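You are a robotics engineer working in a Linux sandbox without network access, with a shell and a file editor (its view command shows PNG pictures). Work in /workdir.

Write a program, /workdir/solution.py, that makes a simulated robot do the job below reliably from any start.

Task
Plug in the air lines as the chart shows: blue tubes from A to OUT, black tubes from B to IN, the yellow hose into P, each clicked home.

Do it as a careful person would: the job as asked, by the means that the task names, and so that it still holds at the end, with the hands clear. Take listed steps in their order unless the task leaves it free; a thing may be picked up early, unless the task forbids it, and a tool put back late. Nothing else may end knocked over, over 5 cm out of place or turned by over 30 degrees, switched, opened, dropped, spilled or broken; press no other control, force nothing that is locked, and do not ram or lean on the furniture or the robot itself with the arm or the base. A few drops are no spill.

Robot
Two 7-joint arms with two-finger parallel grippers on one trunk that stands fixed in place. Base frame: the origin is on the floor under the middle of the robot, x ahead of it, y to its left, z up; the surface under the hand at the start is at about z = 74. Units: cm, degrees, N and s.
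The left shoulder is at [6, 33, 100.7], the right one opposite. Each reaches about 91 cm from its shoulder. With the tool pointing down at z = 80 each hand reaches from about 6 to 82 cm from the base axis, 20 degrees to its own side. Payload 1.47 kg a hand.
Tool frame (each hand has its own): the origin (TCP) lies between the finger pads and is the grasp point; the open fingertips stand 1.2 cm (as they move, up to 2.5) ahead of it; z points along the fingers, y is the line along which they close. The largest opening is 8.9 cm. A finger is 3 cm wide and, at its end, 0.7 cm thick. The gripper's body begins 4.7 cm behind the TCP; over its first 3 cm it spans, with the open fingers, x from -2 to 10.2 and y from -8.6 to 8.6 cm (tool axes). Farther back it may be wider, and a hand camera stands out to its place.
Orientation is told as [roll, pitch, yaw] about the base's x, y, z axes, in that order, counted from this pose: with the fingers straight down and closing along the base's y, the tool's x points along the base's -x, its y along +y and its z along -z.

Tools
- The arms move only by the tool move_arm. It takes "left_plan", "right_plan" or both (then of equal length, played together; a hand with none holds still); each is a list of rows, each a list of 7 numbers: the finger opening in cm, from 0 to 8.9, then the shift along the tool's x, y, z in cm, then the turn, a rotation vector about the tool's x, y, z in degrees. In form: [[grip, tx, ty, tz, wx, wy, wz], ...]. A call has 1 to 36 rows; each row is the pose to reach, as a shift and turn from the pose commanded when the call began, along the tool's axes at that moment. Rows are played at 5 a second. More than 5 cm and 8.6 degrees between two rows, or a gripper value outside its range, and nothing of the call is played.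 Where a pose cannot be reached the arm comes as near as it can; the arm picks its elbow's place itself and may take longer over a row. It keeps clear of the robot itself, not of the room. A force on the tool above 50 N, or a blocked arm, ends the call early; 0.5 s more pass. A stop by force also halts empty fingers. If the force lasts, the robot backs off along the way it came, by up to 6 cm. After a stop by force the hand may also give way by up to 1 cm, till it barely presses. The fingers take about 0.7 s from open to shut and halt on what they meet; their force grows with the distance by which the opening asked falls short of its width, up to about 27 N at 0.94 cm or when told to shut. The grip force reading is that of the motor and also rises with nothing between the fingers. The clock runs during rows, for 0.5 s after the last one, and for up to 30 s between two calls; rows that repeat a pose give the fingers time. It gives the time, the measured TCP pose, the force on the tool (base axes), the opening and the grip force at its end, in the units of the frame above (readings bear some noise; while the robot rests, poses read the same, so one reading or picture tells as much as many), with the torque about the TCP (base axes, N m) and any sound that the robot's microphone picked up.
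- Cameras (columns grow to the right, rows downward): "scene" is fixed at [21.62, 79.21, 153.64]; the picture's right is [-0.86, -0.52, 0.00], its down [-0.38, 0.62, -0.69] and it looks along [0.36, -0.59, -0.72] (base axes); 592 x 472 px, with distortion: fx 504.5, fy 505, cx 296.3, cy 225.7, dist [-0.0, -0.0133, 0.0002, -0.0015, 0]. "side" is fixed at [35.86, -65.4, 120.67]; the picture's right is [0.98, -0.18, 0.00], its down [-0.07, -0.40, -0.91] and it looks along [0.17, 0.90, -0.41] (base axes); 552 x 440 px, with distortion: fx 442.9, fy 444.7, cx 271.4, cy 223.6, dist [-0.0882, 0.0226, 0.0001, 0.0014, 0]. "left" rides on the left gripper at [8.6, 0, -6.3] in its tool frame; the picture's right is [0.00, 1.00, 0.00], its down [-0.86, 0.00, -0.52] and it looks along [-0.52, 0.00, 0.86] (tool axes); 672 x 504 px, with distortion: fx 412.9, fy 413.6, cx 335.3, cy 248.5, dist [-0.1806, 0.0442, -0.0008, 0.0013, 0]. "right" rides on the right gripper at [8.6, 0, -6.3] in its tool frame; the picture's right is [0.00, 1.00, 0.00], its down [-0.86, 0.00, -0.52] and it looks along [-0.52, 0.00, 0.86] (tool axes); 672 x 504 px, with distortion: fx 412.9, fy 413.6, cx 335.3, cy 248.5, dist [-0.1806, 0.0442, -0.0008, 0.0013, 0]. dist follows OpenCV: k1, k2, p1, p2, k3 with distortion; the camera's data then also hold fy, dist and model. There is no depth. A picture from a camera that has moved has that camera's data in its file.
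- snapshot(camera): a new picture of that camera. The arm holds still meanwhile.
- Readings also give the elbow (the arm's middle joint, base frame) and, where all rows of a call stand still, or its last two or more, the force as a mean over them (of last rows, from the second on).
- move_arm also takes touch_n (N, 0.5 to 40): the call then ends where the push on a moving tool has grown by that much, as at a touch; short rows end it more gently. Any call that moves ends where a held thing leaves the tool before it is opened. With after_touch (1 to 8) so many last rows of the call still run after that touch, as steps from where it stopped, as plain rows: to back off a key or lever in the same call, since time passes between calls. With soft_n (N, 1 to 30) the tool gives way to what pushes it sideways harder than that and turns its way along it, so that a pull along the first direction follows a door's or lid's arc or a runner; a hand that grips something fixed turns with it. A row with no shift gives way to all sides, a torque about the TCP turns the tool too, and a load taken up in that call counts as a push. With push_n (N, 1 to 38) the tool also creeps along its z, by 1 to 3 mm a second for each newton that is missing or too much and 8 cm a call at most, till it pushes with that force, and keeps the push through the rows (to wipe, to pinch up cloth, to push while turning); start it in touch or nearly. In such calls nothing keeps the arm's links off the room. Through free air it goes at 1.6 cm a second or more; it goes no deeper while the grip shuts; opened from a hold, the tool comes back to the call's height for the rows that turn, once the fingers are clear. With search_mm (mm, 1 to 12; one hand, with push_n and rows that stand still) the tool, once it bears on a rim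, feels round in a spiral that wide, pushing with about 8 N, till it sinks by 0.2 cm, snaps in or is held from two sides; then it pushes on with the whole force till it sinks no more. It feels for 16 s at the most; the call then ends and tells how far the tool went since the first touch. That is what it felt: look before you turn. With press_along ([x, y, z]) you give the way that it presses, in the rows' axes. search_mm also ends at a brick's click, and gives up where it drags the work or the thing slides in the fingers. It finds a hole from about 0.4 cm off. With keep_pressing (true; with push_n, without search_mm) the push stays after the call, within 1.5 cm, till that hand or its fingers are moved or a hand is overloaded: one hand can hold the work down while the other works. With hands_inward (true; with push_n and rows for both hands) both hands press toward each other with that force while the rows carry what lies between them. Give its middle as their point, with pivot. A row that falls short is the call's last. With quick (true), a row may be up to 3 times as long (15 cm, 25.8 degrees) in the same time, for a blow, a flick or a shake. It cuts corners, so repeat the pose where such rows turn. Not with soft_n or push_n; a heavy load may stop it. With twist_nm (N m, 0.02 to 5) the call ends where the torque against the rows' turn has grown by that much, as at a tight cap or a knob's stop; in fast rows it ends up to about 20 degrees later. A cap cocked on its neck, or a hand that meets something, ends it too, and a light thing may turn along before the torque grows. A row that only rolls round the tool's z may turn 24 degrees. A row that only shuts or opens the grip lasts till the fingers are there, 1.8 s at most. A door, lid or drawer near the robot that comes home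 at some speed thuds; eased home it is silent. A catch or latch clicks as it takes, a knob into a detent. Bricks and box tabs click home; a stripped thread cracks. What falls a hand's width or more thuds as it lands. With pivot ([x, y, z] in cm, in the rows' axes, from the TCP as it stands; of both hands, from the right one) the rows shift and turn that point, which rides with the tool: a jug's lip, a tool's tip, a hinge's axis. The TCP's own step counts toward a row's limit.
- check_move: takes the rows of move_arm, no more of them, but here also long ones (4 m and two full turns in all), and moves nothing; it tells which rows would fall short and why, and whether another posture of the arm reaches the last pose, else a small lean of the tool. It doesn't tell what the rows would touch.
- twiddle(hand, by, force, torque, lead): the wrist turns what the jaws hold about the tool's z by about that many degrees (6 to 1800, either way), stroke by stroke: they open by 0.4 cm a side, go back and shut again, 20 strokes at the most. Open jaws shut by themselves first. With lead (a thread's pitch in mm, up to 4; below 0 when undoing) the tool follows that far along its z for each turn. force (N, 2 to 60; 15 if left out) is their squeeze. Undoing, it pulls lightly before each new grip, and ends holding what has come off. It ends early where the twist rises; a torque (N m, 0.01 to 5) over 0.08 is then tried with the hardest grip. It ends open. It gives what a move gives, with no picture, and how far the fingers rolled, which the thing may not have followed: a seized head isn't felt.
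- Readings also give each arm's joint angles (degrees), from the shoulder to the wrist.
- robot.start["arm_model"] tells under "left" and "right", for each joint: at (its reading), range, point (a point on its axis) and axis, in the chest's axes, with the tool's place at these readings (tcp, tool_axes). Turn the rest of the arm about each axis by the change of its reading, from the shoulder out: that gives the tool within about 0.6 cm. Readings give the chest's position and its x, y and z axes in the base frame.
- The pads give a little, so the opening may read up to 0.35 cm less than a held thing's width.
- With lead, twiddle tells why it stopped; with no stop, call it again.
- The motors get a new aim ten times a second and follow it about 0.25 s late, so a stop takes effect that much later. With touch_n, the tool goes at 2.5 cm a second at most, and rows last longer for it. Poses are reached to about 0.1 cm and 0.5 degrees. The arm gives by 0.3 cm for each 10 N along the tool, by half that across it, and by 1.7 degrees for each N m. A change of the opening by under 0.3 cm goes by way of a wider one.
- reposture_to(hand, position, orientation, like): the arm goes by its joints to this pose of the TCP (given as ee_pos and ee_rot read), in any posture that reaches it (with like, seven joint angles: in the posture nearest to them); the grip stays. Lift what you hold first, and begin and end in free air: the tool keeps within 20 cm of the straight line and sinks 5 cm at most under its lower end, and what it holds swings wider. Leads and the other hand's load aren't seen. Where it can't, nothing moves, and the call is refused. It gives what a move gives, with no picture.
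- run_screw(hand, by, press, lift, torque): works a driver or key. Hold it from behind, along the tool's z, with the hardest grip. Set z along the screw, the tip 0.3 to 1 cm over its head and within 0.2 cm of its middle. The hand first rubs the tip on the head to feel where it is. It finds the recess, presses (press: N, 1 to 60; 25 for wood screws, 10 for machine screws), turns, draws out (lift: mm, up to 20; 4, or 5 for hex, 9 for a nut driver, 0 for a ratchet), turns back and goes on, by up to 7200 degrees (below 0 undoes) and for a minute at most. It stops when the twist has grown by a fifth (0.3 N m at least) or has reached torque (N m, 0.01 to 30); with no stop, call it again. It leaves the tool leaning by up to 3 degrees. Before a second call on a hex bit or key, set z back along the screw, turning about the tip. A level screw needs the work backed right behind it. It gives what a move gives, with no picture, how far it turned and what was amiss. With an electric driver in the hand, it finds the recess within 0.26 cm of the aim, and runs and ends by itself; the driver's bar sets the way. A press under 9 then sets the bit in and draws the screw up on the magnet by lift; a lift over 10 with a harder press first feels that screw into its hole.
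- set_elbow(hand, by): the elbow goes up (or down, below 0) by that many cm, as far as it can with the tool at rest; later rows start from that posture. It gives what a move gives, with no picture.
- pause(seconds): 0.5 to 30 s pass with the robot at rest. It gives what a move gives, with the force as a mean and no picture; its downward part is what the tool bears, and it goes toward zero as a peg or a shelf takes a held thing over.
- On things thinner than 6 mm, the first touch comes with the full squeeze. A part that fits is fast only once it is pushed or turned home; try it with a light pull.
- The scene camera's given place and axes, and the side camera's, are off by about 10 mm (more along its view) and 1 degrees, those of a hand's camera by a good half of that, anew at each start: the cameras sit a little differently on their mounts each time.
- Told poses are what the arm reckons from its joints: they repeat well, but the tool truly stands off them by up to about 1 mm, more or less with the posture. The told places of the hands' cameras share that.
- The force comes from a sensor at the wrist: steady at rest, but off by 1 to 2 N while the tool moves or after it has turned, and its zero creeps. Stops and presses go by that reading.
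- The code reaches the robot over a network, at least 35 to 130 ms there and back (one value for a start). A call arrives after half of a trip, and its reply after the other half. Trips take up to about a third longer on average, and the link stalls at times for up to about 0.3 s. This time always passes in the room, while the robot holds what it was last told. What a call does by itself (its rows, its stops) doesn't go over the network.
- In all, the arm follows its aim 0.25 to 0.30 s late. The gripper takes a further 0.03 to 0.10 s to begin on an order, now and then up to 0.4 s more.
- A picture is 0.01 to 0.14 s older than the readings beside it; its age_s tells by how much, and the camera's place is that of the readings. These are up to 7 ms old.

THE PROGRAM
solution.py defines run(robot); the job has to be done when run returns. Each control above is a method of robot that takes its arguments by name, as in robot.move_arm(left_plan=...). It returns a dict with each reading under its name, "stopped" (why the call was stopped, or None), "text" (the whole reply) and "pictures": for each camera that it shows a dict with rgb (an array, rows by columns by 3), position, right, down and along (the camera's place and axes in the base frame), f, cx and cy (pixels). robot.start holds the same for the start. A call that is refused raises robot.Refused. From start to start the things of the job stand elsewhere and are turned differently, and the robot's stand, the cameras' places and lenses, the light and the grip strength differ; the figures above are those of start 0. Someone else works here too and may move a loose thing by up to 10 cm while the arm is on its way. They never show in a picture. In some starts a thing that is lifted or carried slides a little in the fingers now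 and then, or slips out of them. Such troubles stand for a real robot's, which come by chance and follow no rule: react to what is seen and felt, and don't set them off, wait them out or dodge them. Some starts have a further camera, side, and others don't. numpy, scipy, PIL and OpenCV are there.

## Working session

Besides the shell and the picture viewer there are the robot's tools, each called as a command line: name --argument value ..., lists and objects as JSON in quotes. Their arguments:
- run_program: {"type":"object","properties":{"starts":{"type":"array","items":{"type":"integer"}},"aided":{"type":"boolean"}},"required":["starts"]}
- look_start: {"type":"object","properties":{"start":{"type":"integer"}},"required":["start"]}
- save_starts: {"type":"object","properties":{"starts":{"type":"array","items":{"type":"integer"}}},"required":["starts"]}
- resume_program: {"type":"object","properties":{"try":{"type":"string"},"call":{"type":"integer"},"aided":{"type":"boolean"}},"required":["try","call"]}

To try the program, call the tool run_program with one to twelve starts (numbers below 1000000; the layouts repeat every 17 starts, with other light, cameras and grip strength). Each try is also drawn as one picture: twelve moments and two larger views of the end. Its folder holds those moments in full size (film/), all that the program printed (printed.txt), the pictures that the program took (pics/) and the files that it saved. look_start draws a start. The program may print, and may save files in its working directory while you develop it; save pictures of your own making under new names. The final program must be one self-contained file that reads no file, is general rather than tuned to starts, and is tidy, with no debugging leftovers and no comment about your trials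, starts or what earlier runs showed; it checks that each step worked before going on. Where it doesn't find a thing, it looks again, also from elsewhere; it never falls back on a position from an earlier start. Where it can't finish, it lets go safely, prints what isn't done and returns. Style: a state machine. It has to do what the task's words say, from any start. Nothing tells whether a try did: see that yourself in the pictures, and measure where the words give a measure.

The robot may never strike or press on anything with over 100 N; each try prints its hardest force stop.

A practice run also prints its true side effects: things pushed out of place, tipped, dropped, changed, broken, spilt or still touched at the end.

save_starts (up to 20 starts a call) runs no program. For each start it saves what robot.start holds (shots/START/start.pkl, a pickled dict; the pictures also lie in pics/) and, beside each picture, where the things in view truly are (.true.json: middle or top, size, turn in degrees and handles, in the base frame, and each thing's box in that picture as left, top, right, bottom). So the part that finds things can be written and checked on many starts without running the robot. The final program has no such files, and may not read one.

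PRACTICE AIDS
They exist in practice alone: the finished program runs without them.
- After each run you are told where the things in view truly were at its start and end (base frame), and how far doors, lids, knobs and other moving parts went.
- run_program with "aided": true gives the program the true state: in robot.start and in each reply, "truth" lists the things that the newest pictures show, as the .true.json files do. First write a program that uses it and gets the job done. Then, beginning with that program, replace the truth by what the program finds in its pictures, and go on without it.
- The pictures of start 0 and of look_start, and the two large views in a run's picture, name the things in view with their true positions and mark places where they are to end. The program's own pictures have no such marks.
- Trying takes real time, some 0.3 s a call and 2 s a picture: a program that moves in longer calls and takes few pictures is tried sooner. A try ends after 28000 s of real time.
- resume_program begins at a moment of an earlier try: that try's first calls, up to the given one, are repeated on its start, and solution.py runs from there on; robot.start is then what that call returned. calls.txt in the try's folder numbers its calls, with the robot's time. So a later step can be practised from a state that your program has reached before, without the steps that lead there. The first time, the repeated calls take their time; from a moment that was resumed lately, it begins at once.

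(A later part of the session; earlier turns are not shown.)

```bash
cd /workdir; ls; wc -l src/*.py; cat mk.sh
```

```text
__pycache__
cal1.py
cal2.py
cu.py
dev2.py
devlib.py
drag.py
drag2.py
e1.py
e2.py
e3.py
e4.py
e5.py
ed.py
eval.pkl
geo.py
ins.py
kin.py
land.py
lay.py
lg.py
mk.sh
mkcase.py
mkres.py
mont.py
near.py
o1.py
old_solution_mod.py
pics
pr.py
rk.py
roll.py
runs
set.pkl
sh.py
shots
show.py
solution.py
src
src_v024
src_v038
src_v043
src_v044
src_v046
src_v060
start0
t_bench.py
t_chart.py
t_crop.py
t_cu2.py
t_edge.py
t_empty.py
t_empty2.py
t_eval.py
t_eval2.py
t_eval3.py
t_feat.py
t_follow.py
t_hand.py
t_miss.py
t_one.py
t_over.py
t_path.py
t_piece.py
t_plug.py
t_port.py
t_rake.py
t_set.py
t_set2.py
t_set3.py
t_set4.py
t_set5.py
t_time.py
t_unw.py
view
x1.py
x2.py
  244 src/a_head.py
  210 src/b_plugs.py
  216 src/c_hand.py
  169 src/d_plan.py
   22 src/dev.py
   30 src/dev_run.py
  479 src/e_job.py
    3 src/t_cases.py
   28 src/t_drop.py
   14 src/t_ins.py
   32 src/t_land.py
   24 src/t_lift.py
   19 src/t_near.py
    1 src/t_nearbench.py
   34 src/t_over.py
   14 src/t_res.py
   44 src/t_shuffle.py
   20 src/t_swing.py
    2 src/t_var.py
 1605 total
#!/bin/bash
cd /workdir
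if [ "$1" = final ]; then cat src/a_head.py src/b_plugs.py src/c_hand.py src/d_plan.py src/e_job.py > solution.py
else cat src/a_head.py src/b_plugs.py src/c_hand.py src/d_plan.py src/e_job.py src/dev.py src/dev_run.py "$@" > solution.py; fi
python3 -m py_compile solution.py
```

```bash
cd /workdir; cat src/e_job.py
```

```text
# ---------------------------------------------------------------------------------------------
# The job

class State(Enum):
    FIND_BENCH = auto()
    CALIBRATE = auto()
    INSPECT = auto()
    SURVEY = auto()
    CHOOSE = auto()
    RAKE = auto()
    PICK = auto()
    PUT_DOWN = auto()
    LAY_OUT = auto()
    CARRY = auto()
    INSERT = auto()
    RECOVER = auto()
    FINISH = auto()
    DONE = auto()


class Job:
    """The state machine: each state is a method that returns the next state."""

    MAX_STEPS = 260
    MAX_SETBACKS = 20
    MAX_DRAWS = 6

    def __init__(self, robot):
        self.robot = robot
        self.left, self.right = Hand(robot, "left"), Hand(robot, "right")
        self.hands = (self.left, self.right)
        self.hand = self.left       # the one at work; the other is parked
        self.calibrated = False
        self.filled = set()         # ports whose plugs have clicked home
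        self.table = None           # the newest Survey
        self.looks = 0              # surveys in a row that showed nothing to take
        self.grip = None            # how the plug in hand is held
        self.grip_depth = 0.0       # how far its axis lies ahead of the grip point
        self.spot = None            # where it is to be laid down, unless it goes to a port
        self.free_ends = {}         # for each half-plugged line, where its other end should lie
        self.bystanders = []        # plugs that may belong to the other tube of the colour in work
        self.tried = []             # grips that failed or only shifted a plug
        self.setbacks = 0

    def run(self):
        state, steps = State.FIND_BENCH, 0
        while state is not State.DONE:
            steps += 1
            if state is State.SURVEY and steps > self.MAX_STEPS:
                state = State.FINISH
            try:
                state = getattr(self, state.name.lower())()
            except (Setback, self.robot.Refused) as trouble:
                print(f"{state.name.lower()}: {trouble}")
                self.setbacks += 1
                state = State.RECOVER if self.setbacks <= self.MAX_SETBACKS + 3 else State.DONE
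        missing = [port for port in PORT_Y if port not in self.filled]
        print(f"Not plugged in: {', '.join(missing)}." if missing else "All air lines are plugged in.")

    def use(self, hand):
        if hand is not self.hand:
            self.hand.park()
        self.hand = hand
        return hand

    def set_bench(self, bench):
        for hand in self.hands:
            hand.frame = bench

    @property
    def line(self):
        return next((line for line in LINES if not self.filled.issuperset(line.ports)), None)

    @property
    def port(self):
        return next(port for port in self.line.ports if port not in self.filled)

    @property
    def anchor(self):
        """The port that already holds the other end of the line in work, if one does."""
        return next((port for port in self.line.ports if port in self.filled), None)

    @property
    def loose(self):
        """Whether the line in work is a tube that is not plugged in at either end."""
        return len(self.line.ports) == 2 and self.anchor is None

    def tethered(self, plug):
        return self.anchor is not None and plug.colour == self.line.colour

    # --- Finding the bench

    def find_bench(self):
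        """Find the row of ports in the first pictures, or else search the table for it."""
        pictures = [self.robot.start["pictures"][hand.side] for hand in self.hands]
        bench = None if self.setbacks else guess_bench(pictures)
        self.set_bench(Frame((0.0, 0.0, NOMINAL_TABLE_Z)))
        self.right.park()
        for x in np.roll([40.0, 30.0, 47.0], self.setbacks):
            pictures = []
            for y in (25.0, 5.0, 40.0, -10.0):
                if bench is None:
                    self.use(self.left).travel(self.left.leaning((x, y), 28.0, 0.0, tilts=[15]))
                    pictures.append(self.left.picture())
                    bench = guess_bench(pictures)
        if bench is None:
            print("The ports were not found.")
            return State.FINISH
        self.set_bench(bench)
        return State.CALIBRATE

    def calibrate(self):
        """Picture the ports from several sides, to fix the bench and the cameras' mounting."""
        shots = []
        for hand, middle in ((self.right, 16.0), (self.left, 10.0)):
            for aside, *aim in ((2, 29, 0, 8, 0), (-1, 27, -8, 32, 0), (4, 27, 35, 20, 0), (-6, 24, 10, 15, -18)):
                self.use(hand).face_ports(middle + aside, *aim)
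                shots.append((hand.side, hand.picture()))
        bench, errors = self.left.frame, {hand.side: hand.camera_error for hand in self.hands}
        for _ in range(2):
            bench, errors, good = adjust_bundle(shots, bench, errors)
        if min(good.values()) < 3:
            raise Setback("the pictures of the ports do not agree")
        self.set_bench(bench)
        for hand in self.hands:
            hand.camera_error = errors[hand.side]
        self.calibrated = True
        return State.SURVEY

    # --- Looking and choosing

    def inspect(self):
        """Look at the ports, in case a plug has come out again."""
        for hand in sorted(self.hands, key=lambda hand: hand is not self.hand):
            self.use(hand).face_ports(17.0, 27.0, 8.0, 32.0)
            self.strike_off(empty_ports(hand.view()))
        return State.SURVEY if self.line else State.FINISH

    def strike_off(self, ports):
        """Put these ports back on the list of those to be filled."""
        for line in LINES:
            for port in self.filled & ports & set(line.ports):
                print(f"The plug has come out of port {port}.")
                self.filled.remove(port)
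                self.free_ends[line] = np.array([-14.0, PORT_Y[port]])
                self.looks = 1

    def look_from(self, hand, eye, height, yaw):
        self.use(hand).opening = WIDE_OPEN
        hand.travel(hand.leaning(eye + CAMERA_MOUNT[0] * heading(yaw), height, yaw))
        return hand.map_table((-16.5, eye[1] + 15.0 * heading(yaw)[1]), (23.5, 40.0))

    def survey(self):
        """Look where a tube's free end was laid and at the whole table, each time from more sides."""
        if self.line is None:
            return State.INSPECT
        maps, views = [], []
        if self.anchor:
            hand = self.right if PORT_Y[self.port] < 0 else self.left
            yaw = hand.sign * 90.0
            maps.append(self.look_from(hand, self.free_ends[self.line] - 11.0 * heading(yaw), 24.0, yaw))
        if self.looks or not self.anchor or self.port == "pusher OUT":
            views += [(-34.0, -22.0, 35.0, 0.0), (-34.0, 6.0, 35.0, 0.0), (-17.0, 27.0, 31.0, 90.0)]
        if self.looks:
            views += [(-17.0, 40.0, 24.0, 90.0), (-2.0, 20.0, 28.0, 180.0), (-17.0, -20.0, 28.0, 90.0)]
        nudge = np.array([-2.0, -5.0]) * max(self.looks - 1, 0)
        maps += [self.look_from(self.left, nudge + (x, y), height, yaw) for x, y, height, yaw in views]
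        for table in maps:
            self.strike_off(empty_ports(table.view))
        self.table = Survey(maps, self.filled)
        return State.CHOOSE

    def choose(self):
        """Choose the next plug and the grip on it, or one that has to be shifted first."""
        self.spot = None
        plugs = self.free_plug() if self.anchor else self.table.of_colour(self.line.colour)
        hands = [hand for hand in ([self.left] if self.loose else self.hands) if port_pose(hand, self.port) is not None]
        planned = (self.tidy_up() or self.plan_grip(plugs, hands) or self.plan_shift(plugs, self.open_place, hands)
                   or self.looks >= 2 and self.draw_out())
        if planned:
            return State.RAKE if isinstance(self.grip, Rake) else State.PICK
        self.looks += 1
        if self.looks <= 3:
            return State.SURVEY
        print(f"No {self.line.colour} plug can be taken for port {self.port}.")
        return State.FINISH

    def plan_grip(self, plugs, hands):
        """Plan a true grip.  A plug near the table's end goes first, or another tube might drag it over the edge."""
        def cost(grip):
            return (self.repeats(grip) + 0.8 * grip.parting + abs(grip.pose()[3]) / 100 - grip.plug.score
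                    + 2.0 * grip.strain() + abs(port_pose(grip.hand, self.port)[5]) / 20
                    + under_loop(grip.plug, self.filled) - max(grip.plug.neck[1] - 40.0, 0.0) / 8)

        grips = [Grip(hand, plug, parting=parting) for hand in hands for plug in plugs for parting in (False, True)]
        grips = [grip for grip in grips
                 if self.repeats(grip) < 2 and grip.possible(self.filled) and grip.room(self.table) > 0.55]
        if grips:
            self.grip = min(grips, key=cost)
        return bool(grips)

    def free_plug(self):
        """The other plug of the half-plugged line, if its tube leads to it or it lies where it was laid."""
        def astray(plug):
            return np.linalg.norm(plug.at(3.0) - self.free_ends[self.line])

        plugs = sorted((plug for plug in self.table.of_colour(self.line.colour) if self.slack(plug) > -3.0), key=astray)
        laid = [plug for plug in plugs
                if astray(plug) < 11.0 and not any(plug.near(other, 1.5, 15) for other in self.bystanders)]
        return (self.table.joined(plugs, self.line.colour, self.anchor) or laid)[:1]

    def slack(self, plug):
        """How much tube is to spare if this is the free plug of a half-plugged line."""
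        if not self.tethered(plug):
            return np.inf
        return TUBE_LENGTH - np.linalg.norm(plug.neck - [SEATED_NECK, PORT_Y[self.anchor]])

    def may_lay(self, plug, spot):
        """Whether the plug can go to that spot without pulling on a port."""
        return self.slack(spot) >= (self.slack(plug) if plug.bare else 5.0)

    def in_the_way(self, plug):
        """Whether a plug that is needed later lies where the next loops will hang."""
        if plug.neck[0] < LOOP_FRONT:
            return False
        if plug.colour == "yellow":
            return self.loose and "2B" not in self.filled
        return (plug.colour == "black" and 20 < plug.yaw < 160 and plug.neck[1] < 37.0
                and self.line.colour == "blue" and (self.loose or self.port == "pusher OUT"))

    def tidy_up(self):
        """Plan to move such a plug: the hose's to the front, a black tube's lengthways to the left."""
        yellow, black = ([plug for plug in self.table.of_colour(colour) if self.in_the_way(plug)]
                         for colour in ("yellow", "black"))
        return (any(self.plan_shift(yellow, lambda _: np.array([-27.0, -29.0, yaw]), self.hands) for yaw in (55, 35))
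                or self.plan_shift(black, lambda plug: np.array([min(plug.neck[0], -8.0), 40.0, 90.0]), [self.left]))

    def repeats(self, grip):
        return sum((grip.ahead, grip.parting) == (other.ahead, other.parting) and grip.plug.near(other.plug, 4.0, 60)
                   for other in self.tried)

    def open_place(self, plug):
        """A neck and yaw away from the bench; a plug that keeps springing back is also drawn out lengthways."""
        x, y = plug.at(6.0 * min(sum(plug.near(other.plug, 5.0, 60) for other in self.tried), 2))
        return np.array([min(x, -11.0), y, plug.yaw])

    def draw_out(self):
        """Plan to take the tube itself and draw it along the open table, so that a plug comes clear."""
        colour, ports = self.line
        alike = self.filled & {port for line in LINES if line.colour == colour for port in line.ports}
        pieces = [piece for piece in self.table.pieces(colour)
                  if piece.neck[0] > TABLE_FRONT + 2.0 and not under_loop(piece, alike)]
        if self.anchor:
            pieces = self.table.joined(pieces, colour, self.anchor)
        if not pieces or len(ports) == 1 or sum(grip.plug.bare for grip in self.tried) >= self.MAX_DRAWS:
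            return False
        root = [SEATED_NECK, PORT_Y[self.anchor]] if self.anchor else np.mean([piece.neck for piece in pieces], 0)

        def outward(piece):
            return replace(piece, yaw=piece.yaw - 180.0 * ((piece.neck - root) @ heading(piece.yaw) < 0))

        def wish(piece):
            side = np.copysign(1.0, (PORT_Y[self.port] if self.anchor else piece.neck[1]) - root[1])
            return np.array([LOOP_FRONT, np.clip(piece.neck[1] + 12.0 * side, -30.0, 40.0), 90.0 * side])

        return self.plan_shift([outward(piece) for piece in pieces], wish, self.hands)

    def plan_shift(self, plugs, wish, takers):
        """Plan to lay one of the plugs where one of the takers can get a true grip on it, or to rake it out."""
        def cost(grip):
            return (4.0 * max(0.7 - grip.room(self.table), 0) + abs(grip.roll) / 12 + grip.turn / 400
                    + grip.plug.bare * grip.plug.neck[0] / 6
                    + 1.2 * (grip.ahead != BODY_GRIP) + 1.4 * grip.parting + 1.5 * self.repeats(grip)
                    + 0.3 * (grip.hand is not self.hand) + grip.strain() + 2.0 * under_loop(grip.plug, self.filled))

        ways = [dict(ahead=TUBE_GRIP), dict(parting=True)] + [dict(roll=roll) for roll in (0, 8, -8, 16, -16)]
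        grips = [Grip(hand, plug, turn=turn, **way) for hand in self.hands for plug in plugs for turn in (0, 180)
                 for way in ([dict(ahead=0.0)] if plug.bare else ways)]
        grips += [Rake(hand, plug, turn=turn, behind=behind) for behind in np.arange(-1.5, 18.0)
                  for hand in self.hands for plug in plugs for turn in (0, 180)
                  if not plug.bare and plug.neck[0] > -8.0 and abs(heading(plug.yaw)[1]) > 0.7]
        for grip in sorted(grips, key=cost):
            if self.repeats(grip) >= 3 or not grip.possible(self.filled):
                continue
            if isinstance(grip, Rake):
                self.grip = grip
                return True
            spot = free_spot(self.table, grip.plug, wish(grip.plug), lambda spot: (
                self.may_lay(grip.plug, spot) and not spot.near(grip.plug, 4.0, 180) and not self.in_the_way(spot)
                and grip.possible(self.filled, spot) and abs(grip.pose(spot)[3] - grip.pose()[3]) < 180
                and any(Grip(hand, spot).possible(self.filled) for hand in takers)))
            if spot is not None:
                self.grip, self.spot = grip, spot
                return True
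        return False

    # --- Handling a plug

    def rake(self):
        """Set the shut fingertips down behind a tube and draw it away from the bench."""
        hand, pose = self.use(self.grip.hand), self.grip.pose()
        self.tried.append(self.grip)
        hand.opening = 0.0
        hand.travel(backed_off(pose, HOVER_HEIGHT))
        hand.move(backed_off(pose, 2.0), step=2.0)
        hand.shift(2.6 * tool_axes(pose)[:, 2], step=0.16, touch_n=3.0)
        hand.shift([0, 0, 0.15])
        hand.shift([min(self.grip.plug.neck[0], -2.0) - RAKE_STROKE - hand.pose[0], 0, 0], step=0.5, touch_n=10.0)
        hand.move(raised(hand.pose, 4.0), backed_off(hand.pose, HOVER_HEIGHT), step=2.5)
        return State.SURVEY

    def pick(self):
        """Look again from close by, reach down and grip."""
        hand = self.use(self.grip.hand)
        self.tried.append(self.grip)
        hand.opening = NARROW_OPEN
        hand.travel(backed_off(self.grip.pose(), HOVER_HEIGHT))
        plug = self.grip.plug
        table = hand.map_table(plug.at(1.0), (9.0, 9.0))
        if plug.bare:
            plug = table.centred(plug)
            self.grip = replace(self.grip, plug=plug)
        if not table.shows(plug):
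            raise Setback(f"the {plug.colour} plug does not show where it was seen")
        self.looks = 0
        self.reach_down()
        hand.grip(0.0)
        width = hand.reading("gripper_width")
        self.grip_depth = hand.pose[2] - PLUG_RADIUS[plug.colour]
        if width < 0.3:
            raise Setback(f"the fingers closed without the {plug.colour} plug")
        hand.carrying = True
        if self.spot is not None:
            return State.PUT_DOWN
        if self.grip_depth > 0.3 or abs(width + 0.1 - 2 * PLUG_RADIUS[plug.colour]) > 0.25:
            raise Setback(f"the grip on the {plug.colour} plug is not true")
        return State.LAY_OUT if self.loose else State.CARRY

    def reach_down(self):
        """Bring the fingers down on both sides of the plug till one of them meets the table."""
        hand, pose, entry = self.hand, self.grip.pose(), self.grip.entry()
        hand.opening = self.grip.opening
        hand.move(backed_off(entry, 2.5), step=2.5)
        hand.move(backed_off(entry, 1.0), step=0.75)
        if self.grip.parting:
            if hand.shift([0, 0, -0.7], step=0.25, touch_n=3.0):
                raise Setback("the fingers found no room beyond the plug")
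            hand.grip(NARROW_OPEN + 0.6)
            hand.move(backed_off(pose, 0.3), step=0.8)
        hand.shift((hand.pose[2] - pose[2] + 0.6) * tool_axes(pose)[:, 2], step=0.16, touch_n=3.0)
        if self.grip.roll:
            # The lower of two leaning fingers rises as it closes, so it is set down once more.
            hand.grip(2 * PLUG_RADIUS[self.grip.plug.colour] + 0.3)
            hand.shift(0.6 * tool_axes(pose)[:, 2], step=0.1, touch_n=3.0)

    def put_down(self):
        hand, goal = self.hand, self.grip.pose(self.spot)
        hand.move(backed_off(hand.pose, 3.0), backed_off(goal, 3.0), backed_off(goal, 2.2), step=2.0)
        self.let_go()
        return State.SURVEY

    def let_go(self):
        """Lower the held plug till it touches, open the fingers and draw them back."""
        hand = self.hand
        hand.shift([0, 0, 0.2 - hand.pose[2]], step=0.15, touch_n=3.0)
        hand.grip(HALF_OPEN)
        if self.tethered(self.grip.plug):
            self.free_ends[self.line] = hand.pose[:2]
        hand.move(backed_off(hand.pose, HOVER_HEIGHT), step=2.5)

    def lay_out(self):
        """Lift the tube till it hangs free, set its far end down in the open, and lay it to the port."""
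        hand = self.hand
        goal = port_pose(hand, self.port)
        landing = self.free_ends[self.line] = landing_place(self.table, hand, self.line)
        alike = self.table.of_colour(self.line.colour)
        self.bystanders = [plug for plug in alike if plug is not self.grip.plug] if len(alike) > 2 else []
        hand.move(*lifting_path(hand, self.filled), step=3.0, gently=True)
        above = hanging_pose(hand, landing, self.port)
        hand.move(above, step=3.0, gently=True)
        hand.shift([0, 0, 0], hold=2 * SWING_ROWS)
        # Once the end has stopped swinging, the hand comes down in an arc about it so that it does not skid.
        hand.move(*(at_height(between(above, goal, share), height)
                    for share, height in ((0.0, 42.0), (0.4, 35.0), (0.8, 24.0), (0.95, 16.0))),
                  raised(goal, 10.0) - [1.5, 0, 0, 0, 0, 0], step=2.2, gently=True)
        return State.INSERT

    def carry(self):
        hand = self.hand
        start, goal = hand.pose, port_pose(hand, self.port)
        hand.move(raised(start, 5.0), raised((start + goal) / 2, 12.0) - [3.0, 0, 0, 0, 0, 0],
                  raised(goal, 10.0) - [1.5, 0, 0, 0, 0, 0], step=2.5, gently=True)
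        return State.INSERT

    def insert(self):
        """Feel the stem into the port, push it home, and let go once it has clicked and holds."""
        hand = self.hand
        goal = backed_off(port_pose(hand, self.port), self.grip_depth)
        for search_mm in (5, 8):
            hand.move(goal - [0.5, 0, 0, 0, 0, 0], step=1.5)
            hand.move(goal, goal, goal)
            unloaded, hand.clicked = hand.force[0], False
            hand.push(hold=2, search_mm=search_mm)
            if not hand.clicked and hand.pose[0] > PORT_APPROACH + 1.2:
                # A plug that sits askew in the fingers jams; with its stem in the port it is levered straight.
                hand.shift((goal - hand.pose)[:3] * [0, 1.5, 1.5], step=0.2)
                hand.push(hold=10)
            if self.holds(unloaded):
                break
        else:
            raise Setback(f"the plug did not click into port {self.port}")
        self.filled.add(self.port)
        self.tried = []
        hand.grip(NARROW_OPEN + 0.1)
        hand.move(backed_off(hand.pose, 3.0) - [0.3, 0, 0, 0, 0, 0],
                  backed_off(hand.pose, 11.0) - [5.0, 0, 0, 0, 0, 0], step=2.5)
        return State.SURVEY

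    def holds(self, unloaded):
        """Pull till the plug resists or is out.  Without a click it must resist more than a jam can."""
        hand = self.hand
        for _ in range(10):
            hand.shift([-0.35, 0, 0], hold=2)
            pull = hand.force[0] - unloaded
            if pull > (5.0 if hand.clicked else 25.0):
                hand.shift([pull / ARM_STIFFNESS, 0, 0], step=0.35)
                return True
            if hand.pose[0] < PORT_APPROACH:
                break
        return False

    # --- Ending a step that failed, and ending the job

    def recover(self):
        """Lay down what is held, get clear of the table and start afresh with a thorough look."""
        hand = self.hand
        for step in (self.lay_aside, self.bring_down, self.let_go):
            if hand.carrying:
                with suppress(Setback):
                    step()
        hand.grip(max(hand.opening, NARROW_OPEN))
        with suppress(Setback):
            hand.move(backed_off(hand.pose, np.clip(TRAVEL_HEIGHT - hand.pose[2], 0.0, 8.0)))
        with suppress(Setback):
            place = hand.frame.from_base(RESTING * [1, hand.sign, 1])
            hand.travel(pose_at(place, place[2], hand.sign * 45.0))
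        if self.setbacks > self.MAX_SETBACKS:
            return State.FINISH
        if not self.calibrated:
            return State.FIND_BENCH
        self.looks = max(self.looks, 1)
        return State.INSPECT if self.filled else State.SURVEY

    def lay_aside(self):
        """Lay a hanging tube out along the table again."""
        hand, pose = self.hand, self.hand.pose
        if pose[2] > TRAVEL_HEIGHT:
            path = ((11.0, HANG_HEIGHT), (11.0, 43.0), (21.0, 38.0), (31.0, 28.0), (39.0, 16.0), (42.0, 6.0))
            hand.move(hand.leaning(pose[:2], HANG_HEIGHT, pose[3]),
                      *(hand.leaning((-23.0, y), height, 90.0) for y, height in path), step=2.2, gently=True)

    def bring_down(self):
        """Take the held plug to a free spot just over the table."""
        hand, pose = self.hand, self.hand.pose
        wish = np.array([np.clip(pose[0], -24.0, -15.0), pose[1], pose[3]])
        spot = free_spot(self.table, self.grip.plug, wish,
                         lambda spot: self.may_lay(self.grip.plug, spot) and Grip(hand, spot).possible(self.filled))
        goal = hand.leaning(wish[:2] if spot is None else spot.at(BODY_GRIP), 3.0, pose[3])
        hand.move(np.r_[min(pose[0], -7.0), pose[1], max(pose[2], 4.0), pose[3:]], raised(goal, 4.0), goal, step=2.0)

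    def finish(self):
        for hand in self.hands:
            hand.park()
        return State.DONE


def run(robot):
    Job(robot).run()
```

```bash
cd /workdir; cat src/d_plan.py src/c_hand.py
```

```text
# ---------------------------------------------------------------------------------------------
# Choosing grips and places

def hand_outline():
    """Points on the narrowly opened hand, in tool axes from the grip point."""
    linkage = [(2.0, 0.0), (2.5, 1.0), (2.5, 2.5), (2.5, 4.0), (3.3, 4.7), (4.4, 5.45), (5.5, 6.2),
               (6.5, 6.9), (6.5, 7.6), (5.9, 9.0)]
    points = [(x, side * y, up) for y, up in linkage for x in (-1.7, 0, 1.7) for side in (-1, 1)]
    points += itertools.product((-2.9, 0, 3.4), np.linspace(-5.4, 5.4, 5), (7.2, 9.0, 12.0))
    points += itertools.product((7.5, 11.0), (-2.5, 0, 2.5), (8.8, 11.0))
    return np.array(points) * [1, 1, -1] + [0, 0, AXIS_HEIGHT]


HAND_OUTLINE = hand_outline()


def clear_of_bench(pose, filled_ports, margin=0.35):
    """Whether the hand can come down along its fingers to that pose without meeting the bench."""
    boxes = np.array(BLOCKS + [(-7.0 if port in filled_ports else 0.0, y - 1.1, y + 1.1, 4.7, 6.9)
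                               for port, y in PORT_Y.items()])
    outline = np.concatenate([HAND_OUTLINE - [0, 0, back] for back in np.arange(0.0, 8.0, 1.5)])
    x, y, z = (pose[:3] + outline @ tool_axes(pose).T).T[..., None]
    front, right, left, bottom, top = boxes.T
    return not ((x > front - margin) & (y > right - margin) & (y < left + margin)
                & (z > bottom - margin) & (z < top + margin)).any()


def backed_off(pose, distance):
    return np.r_[pose[:3] - distance * tool_axes(pose)[:, 2], pose[3:]]


def finger_prints(place, yaw, opening):
    """The middle lines of the two fingertips on the table."""
    return np.array([place + ahead * heading(yaw) + side * (opening / 2 + 0.35) * heading(yaw + 90)
                     for ahead in np.linspace(-1.5, 1.5, 7) for side in (-1, 1)])


@dataclass(frozen=True, eq=False)
class Grip:
    """A way to hold a plug.  Only a true grip, upright and on the body, is fit for plugging in.

    A parting grip is for a crowded plug: the fingers come down shut beyond its stem, open to push
    the neighbours aside, and slide back along it.
    """
    hand: Hand
    plug: Plug
    ahead: float = BODY_GRIP
    turn: float = 0.0
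    roll: float = 0.0
    parting: bool = False

    @property
    def opening(self):
        return 0.0 if self.parting else AJAR if self.plug.bare else NARROW_OPEN

    def pose(self, plug=None):
        """The hand's pose with a fingertip on the table, for this plug or one that lies elsewhere."""
        plug = plug or self.plug
        place = plug.at(self.ahead)
        pose = pose_at(place, AXIS_HEIGHT, self.hand.unwrapped(place, plug.yaw + self.turn), 0.0, self.roll)
        roll = np.radians(abs(self.roll))
        return backed_off(pose, (2.0 * np.sin(roll) - AXIS_HEIGHT * (1 - np.cos(roll))) / np.cos(roll))

    def entry(self):
        """The pose in which the fingers come down."""
        return self.pose() + np.r_[self.parting * PARTING_SLIDE * heading(self.plug.yaw), np.zeros(4)]

    def strain(self, plug=None):
        pose = self.pose(plug)
        return max(self.hand.strain(pose), self.hand.strain(backed_off(pose, HOVER_HEIGHT)))

    def possible(self, filled_ports, plug=None):
        if self.parting and not (self.hand.strain(self.entry()) < 0.95 and clear_of_bench(self.entry(), filled_ports)):
            return False
        return self.strain(plug) < 0.95 and clear_of_bench(self.pose(plug), filled_ports)

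    def room(self, survey):
        place = self.plug.at(self.ahead + self.parting * PARTING_SLIDE)
        return survey.room(finger_prints(place, self.plug.yaw, self.opening))


@dataclass(frozen=True, eq=False)
class Rake(Grip):
    """No hold at all: the shut fingers lean in between the bench and a tube, that far behind its plug."""
    ahead: float = 0.0
    roll: float = RAKE_ROLL
    behind: float = 0.0

    def pose(self, plug=None):
        place = np.array([np.clip(self.plug.neck[0] + 2.0, -0.3, 0.6), self.plug.at(-self.behind)[1]])
        yaw = self.hand.unwrapped(place, 90.0 + self.turn)
        return pose_at(place, 1.0, yaw, 0.0, -self.roll * heading(yaw)[1])

    def room(self, survey):
        return np.inf


def port_pose(hand, port):
    """The pose that lines a held plug up in front of the port, or None if it is out of reach."""
    home = hand.leaning((PORT_HOME, PORT_Y[port]), PORT_HEIGHT, 0.0, tilts=[0])
    return np.r_[PORT_APPROACH, home[1:]] if hand.strain(home) < 0.7 else None


def loop_spans(filled_ports):
    """The y of the right and the left end of each finished loop."""
    return [np.sort([PORT_Y[port] for port in line.ports]) for line in LINES
            if len(line.ports) == 2 and filled_ports.issuperset(line.ports)]


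def under_loop(plug, filled_ports):
    """Whether the plug lies where a finished line may hang over it, or the piece may be part of one."""
    x, y = plug.neck
    return x > LOOP_FRONT - 4.0 * plug.bare and any(right - 3.0 < y < left + 3.0
                                                    for right, left in loop_spans(filled_ports))


def free_spot(survey, plug, wish, allowed):
    """Where to lay a plug: near the wished-for neck and yaw, with room for the fingers, across no other tube."""
    others, options = survey.without(plug), []
    for offset in itertools.product(np.arange(-12.0, 12.1, 1.5), repeat=2):
        spot = replace(plug, neck=wish[:2] + offset, yaw=wish[2])
        if TABLE_FRONT + 5 < spot.neck[0] and abs(spot.neck[1]) < TABLE_SIDE - 16:
            room = others.room([spot.at(ahead) for ahead in (-1.0, 1.0, 3.0)])
            crosses = plug.colour != "yellow" and others.room(np.linspace(plug.neck, spot.neck, 40)) < 0.5
            options.append((np.linalg.norm(offset) - 5.0 * min(room, 4.5) + 12.0 * crosses, spot))
    return next((spot for _, spot in sorted(options, key=lambda option: option[0]) if allowed(spot)), None)


def lifting_path(hand, filled_ports):
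    """Poses that peel a held tube off the table, or draw it out from under the loops that lie across it."""
    place, yaw = hand.pose[:2], hand.pose[3]
    top = place - 26.0 * heading(yaw)
    side = np.sign(heading(yaw)[1])
    for span in loop_spans(filled_ports):
        far, near = np.sort(side * span - side * place[1])
        if far < 0.0 and near > -TUBE_LENGTH - 8.0:
            top[1] = side * max(side * top[1], side * place[1] + min(near + 19.0, 12.0))
    top = np.clip(top, (-22.0, -12.0), (-14.0, 52.0))
    shares = (0.0, 0.8, 1.0, 1.0) if side * (top[1] - place[1]) > 0 else (0.0, 0.15, 0.55, 1.0)
    return [hand.leaning(place + share * (top - place), height, yaw)
            for share, height in zip(shares, (3.0, 15.0, 32.0, HANG_HEIGHT))]


def hanging_pose(hand, landing, port):
    """The pose from which the free end of a held tube comes down on the landing place."""
    towards = direction([PORT_APPROACH, PORT_Y[port]] - landing)
    yaw = max(towards, hand.bearing(landing) - 15.0, 0.0)
    pose = pose_at(landing, HANG_HEIGHT, yaw)
    for _ in range(3):
        pose = hand.leaning(landing + [LANDING_SKID, 0.0] - HANG_OFFSET * tool_axes(pose)[:2, 0], HANG_HEIGHT, yaw)
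    return pose


def landing_place(survey, hand, line):
    """Where the free end should come down while the held end goes to the line's first port."""
    first, last = line.ports
    anchor = np.array([PORT_APPROACH, PORT_Y[first]])
    side = np.sign(PORT_Y[last] - PORT_Y[first])
    options = []
    for distance, angle in itertools.product((32.0, 35.0), range(55, 76, 5)):
        landing = anchor + distance * heading(180.0 - side * angle)
        room = survey.room([anchor + reach * heading(180.0 - side * (angle - skid))
                            for reach in (31.0, 34.0) for skid in (0.0, 5.0)])
        twin = min([np.linalg.norm(plug.neck - landing) for plug in survey.of_colour(line.colour)] + [10.0])
        strain = max(hand.strain(hanging_pose(hand, landing, first)), 0.65)
        options.append((min(room, 7.0) + 0.2 * twin + 0.15 * distance
                        - 0.25 * abs(landing[0] - TABLE_FRONT / 2) - 15.0 * strain, landing))
    return max(options, key=lambda option: option[0])[1]

# ---------------------------------------------------------------------------------------------
# Moving a hand

class Setback(Exception):
    """A step did not work; the job looks afresh and goes on."""


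def pose_at(place, height, yaw, tilt=0.0, roll=0.0):
    """A hand's pose: its grip point, its yaw, and how far its fingers lean ahead and to the left."""
    return np.array([place[0], place[1], height, yaw, tilt, roll], float)


def tool_axes(pose):
    return Rotation.from_euler("ZXY", [pose[3], pose[5], -pose[4]], degrees=True).as_matrix() @ TOOL_DOWN


def tool_centre(pose):
    return pose[:3] - GRIP_POINT * tool_axes(pose)[:, 2]


def between(start, end, share):
    """A pose on the way from one to another; the lean changes evenly in the bench's axes."""
    pose = start + share * (end - start)
    lean = sum(weight * complex(*known[4:]) * np.exp(1j * np.radians(known[3] - pose[3]))
               for weight, known in ((1 - share, start), (share, end)))
    return np.r_[pose[:4], lean.real, lean.imag]


def at_height(pose, height):
    return np.r_[pose[:2], height, pose[3:]]


def raised(pose, height):
    return at_height(pose, max(pose[2], height))


class Hand:
    """One arm with its gripper and camera, commanded in the bench frame."""

    def __init__(self, robot, side):
        self.robot, self.side = robot, side
        self.sign = 1 if side == "left" else -1
        self.reply = robot.start
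        self.frame = Frame()
        self.camera_error = np.zeros(6)
        self.opening = WIDE_OPEN
        self.carrying = False
        self.clicked = False        # set by the sound of a latch

    def reading(self, name):
        return self.reply[f"{self.side}_{name}"]

    @property
    def pose(self):
        axes = self.frame.axes.T @ Rotation.from_euler("xyz", self.reading("ee_rot"), degrees=True).as_matrix()
        yaw, roll, pitch = Rotation.from_matrix(axes).as_euler("ZXY", degrees=True)
        grip = self.frame.from_base(self.reading("ee_pos")) - GRIP_POINT * axes[:, 2]
        roughly = self.bearing(grip) + self.sign * (self.reading("joint angles")[6] + 180.0)
        return np.r_[grip, roughly + wrap(yaw - roughly), -pitch, roll]

    @property
    def force(self):
        return np.array(self.reply.get(f"{self.side}_mean force", self.reading("force"))) @ self.frame.axes

    @property
    def shoulder(self):
        return self.frame.from_base(SHOULDER * [1, self.sign, 1])

    def bearing(self, place):
        return direction(place[:2] - self.shoulder[:2])

    def unwrapped(self, place, yaw):
        """The yaw as the wrist reaches it; it turns only one way from the arm's own direction."""
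        middle = self.bearing(place) + self.sign * 150.0
        return middle + wrap(yaw - middle)

    def strain(self, pose):
        """How far the arm must stretch or fold, or its elbow swing out for the wrist: 0 is easy, 1 its limit."""
        axes = tool_axes(pose)
        span = (tool_centre(pose) - WRIST_LENGTH * axes[:, 2] - self.shoulder) @ axes
        spare = UPPER_ARM + FOREARM - np.hypot(span[2], np.hypot(span[0], span[1]) - WRIST_OFFSET)
        far, length = np.linalg.norm(span), FOREARM + WRIST_OFFSET
        swing = np.arccos(np.clip((length ** 2 + far ** 2 - UPPER_ARM ** 2) / (2 * length * far), -1, 0.99))
        up = axes[2] - span * (span @ axes[2]) / far ** 2
        forearm = np.cos(swing) * span / far - np.sin(swing) * up / np.linalg.norm(up)
        roughly = self.sign * (pose[3] - self.bearing(pose))
        natural, most = (roughly + wrap(-self.sign * np.degrees(np.arctan2(way[1], -way[0])) - roughly)
                         for way in (forearm, span))
        most = max(most + np.degrees(swing), natural + 1.0)
        other_arm = np.linalg.norm((self.frame.to_base(pose[:3]) - SHOULDER * [1, -self.sign, 1])[:2])
        return max((6.0 - spare) / 4.5, (24.0 - far) / 4.0, (28.0 - other_arm) / 4.0,
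                   (13.0 - natural) / (most - natural), (natural - 315.0) / 20.0, 0.0)

    def leaning(self, place, height, yaw, tilts=range(-40, 41, 5)):
        """That pose, leaning by as little as brings it within easy reach."""
        leans = sorted(itertools.product(tilts, range(-40, 41, 5)), key=lambda lean: np.hypot(*lean))
        poses = [pose_at(place, height, yaw, *lean) for lean in leans if np.hypot(*lean) <= 40]
        easy = next((pose for pose in poses if self.strain(pose) < 0.55), None)
        return min(poses, key=self.strain) if easy is None else easy

    def play(self, rows, **options):
        """Play rows; returns why they were stopped, if they were."""
        plan = [[float(value) for value in (self.opening, *row)] for row in rows]
        self.reply = self.robot.move_arm(**{f"{self.side}_plan": plan}, **options)
        sounds = str(self.reply.get("heard", ""))
        self.clicked |= "snap" in sounds
        if self.carrying and self.reading("gripper_width") < 0.25:
            self.carrying = False
            raise Setback(f"the {self.side} hand lost its hold")
        if "pop" in sounds:
            raise Setback("a plug was heard to come out")
        return self.reply["stopped"]

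    def move(self, *targets, step=4.0, gently=False, may_unwind=True):
        """Go through the poses.  Gentle moves are shaped so that a hanging tube does not swing."""
        poses, last = [], self.pose
        for target in targets:
            change = target - last
            count = int(np.ceil(max(np.linalg.norm(change[:3]) / step, np.linalg.norm(change[3:]) / 7.0, 1)))
            poses += [between(last, target, (i + 1) / count) for i in range(count)]
            last = target
        while poses:
            start = self.pose
            count = min(len(poses), 30)
            while np.abs(poses[count - 1][3:] - start[3:]).sum() > 170:
                count -= 1
            part, poses = np.array(poses[:count]), poses[count:]
            if gently:
                padded = np.vstack([[start] * (SWING_ROWS - 1), part, [part[-1]] * (SWING_ROWS - 1)])
                part = np.array([padded[i:i + SWING_ROWS].mean(0) for i in range(count + SWING_ROWS - 1)])
            axes, centre = tool_axes(start), tool_centre(start)
            stopped = self.play([[*(tool_centre(pose) - centre) @ axes,
                                  *Rotation.from_matrix(axes.T @ tool_axes(pose)).as_rotvec(degrees=True)]
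                                 for pose in part])
            if stopped:
                raise Setback(f"the {self.side} arm was stopped: {stopped}")
            misses = part - self.pose
            if np.linalg.norm(misses[-1, :3]) > 1.5 or np.linalg.norm(misses[-1, 3:]) > 6.0:
                if not (may_unwind and self.unwind()):
                    raise Setback(f"the {self.side} arm fell short")
                rest = part[np.linalg.norm(misses, axis=1).argmin():]
                return self.move(*rest, *poses, step=step, gently=gently, may_unwind=False)

    def shift(self, vector, step=1.0, hold=0, **options):
        """Shift the tool by a vector in the bench's axes; returns why it stopped, if it did."""
        count = int(np.clip(np.ceil(np.linalg.norm(vector) / step), 1, 30))
        local = np.asarray(vector, float) @ tool_axes(self.pose)
        return self.play([[*(local * min((i + 1) / count, 1)), 0, 0, 0] for i in range(count + hold)], **options)

    def push(self, **options):
        """Press toward the ports with the force that a plug needs."""
        self.shift([0, 0, 0], push_n=22.0, press_along=tool_axes(self.pose)[0].tolist(), **options)

    def grip(self, opening):
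        self.opening, self.carrying = opening, False
        self.shift([0, 0, 0], hold=2)

    def travel(self, target):
        """Go to a pose with empty fingers, passing above everything on the bench."""
        self.move(raised(self.pose, TRAVEL_HEIGHT), raised(target, TRAVEL_HEIGHT), target)
        self.unwind()

    def park(self):
        place = self.frame.from_base(PARKING * [1, self.sign, 1])
        if np.linalg.norm(self.pose[:3] - place) > 3.0:
            self.travel(pose_at(place, place[2], self.sign * 70.0 - self.frame.yaw))

    def unwind(self):
        """Give a twisted arm its natural posture again if there is room; returns whether it did."""
        pose = self.pose
        front, right, left, _, top = np.array(BLOCKS).T
        gaps = np.maximum([front - pose[0], np.maximum(right - pose[1], pose[1] - left), pose[2] - top], 0.0)
        if abs(self.reading("joint angles")[2]) < 30.0 or min(pose[2], *np.linalg.norm(gaps, axis=0)) < 22.0:
            return False
        bearing = self.bearing(pose)
        like = np.array([-self.sign * (bearing + self.frame.yaw), 0.0, 0.0, 110.0, 0.0, 80.0,
                         np.clip(self.sign * (pose[3] - bearing) - 180.0, -170.0, 170.0)])
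        try:
            self.reply = self.robot.reposture_to(hand=self.side, position=self.reading("ee_pos"),
                                                 orientation=self.reading("ee_rot"), like=like.tolist())
        except self.robot.Refused:
            return False
        return True

    def picture(self):
        return self.robot.snapshot(camera=self.side)["pictures"][self.side]

    def view(self):
        return View(self.picture(), self.camera_error, self.frame)

    def face_ports(self, y, distance, yaw, tilt, roll=0.0):
        """Aim the camera at that point of the row of ports; y, yaw and roll count toward the hand's own side."""
        pose = pose_at((0, 0), 0, self.sign * yaw, tilt, self.sign * roll)
        sight = [0, 0, GRIP_POINT] - CAMERA_MOUNT - distance * np.array([-0.43, 0.0, 0.9])
        pose[:3] = [0.0, self.sign * y, PORT_HEIGHT] + tool_axes(pose) @ sight
        self.opening = WIDE_OPEN
        self.travel(pose)

    def map_table(self, middle, half_size):
        view = self.view()
        axes, half_gap = tool_axes(self.pose), self.reading("gripper_width") / 2
        eye = (view.centre - tool_centre(self.pose)) @ axes

        def visible(points):
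            rays = points - view.centre
            seen = np.linalg.norm(rays[..., :2], axis=-1) < -1.25 * rays[..., 2]
            rays = rays @ axes
            for face in (1.7, 0.0, -1.7):
                hit = eye + rays * ((face - eye[0]) / np.minimum(rays[..., :1], -1e-6))
                aside, behind = np.abs(hit[..., 1]) - half_gap, FINGERTIP + 0.3 - hit[..., 2]
                seen &= (behind < 0) | (aside < -0.4) | (aside > 1.4 + 0.6 * behind)
            return seen

        return TableMap(view, visible, middle, np.array(half_size, float))
```

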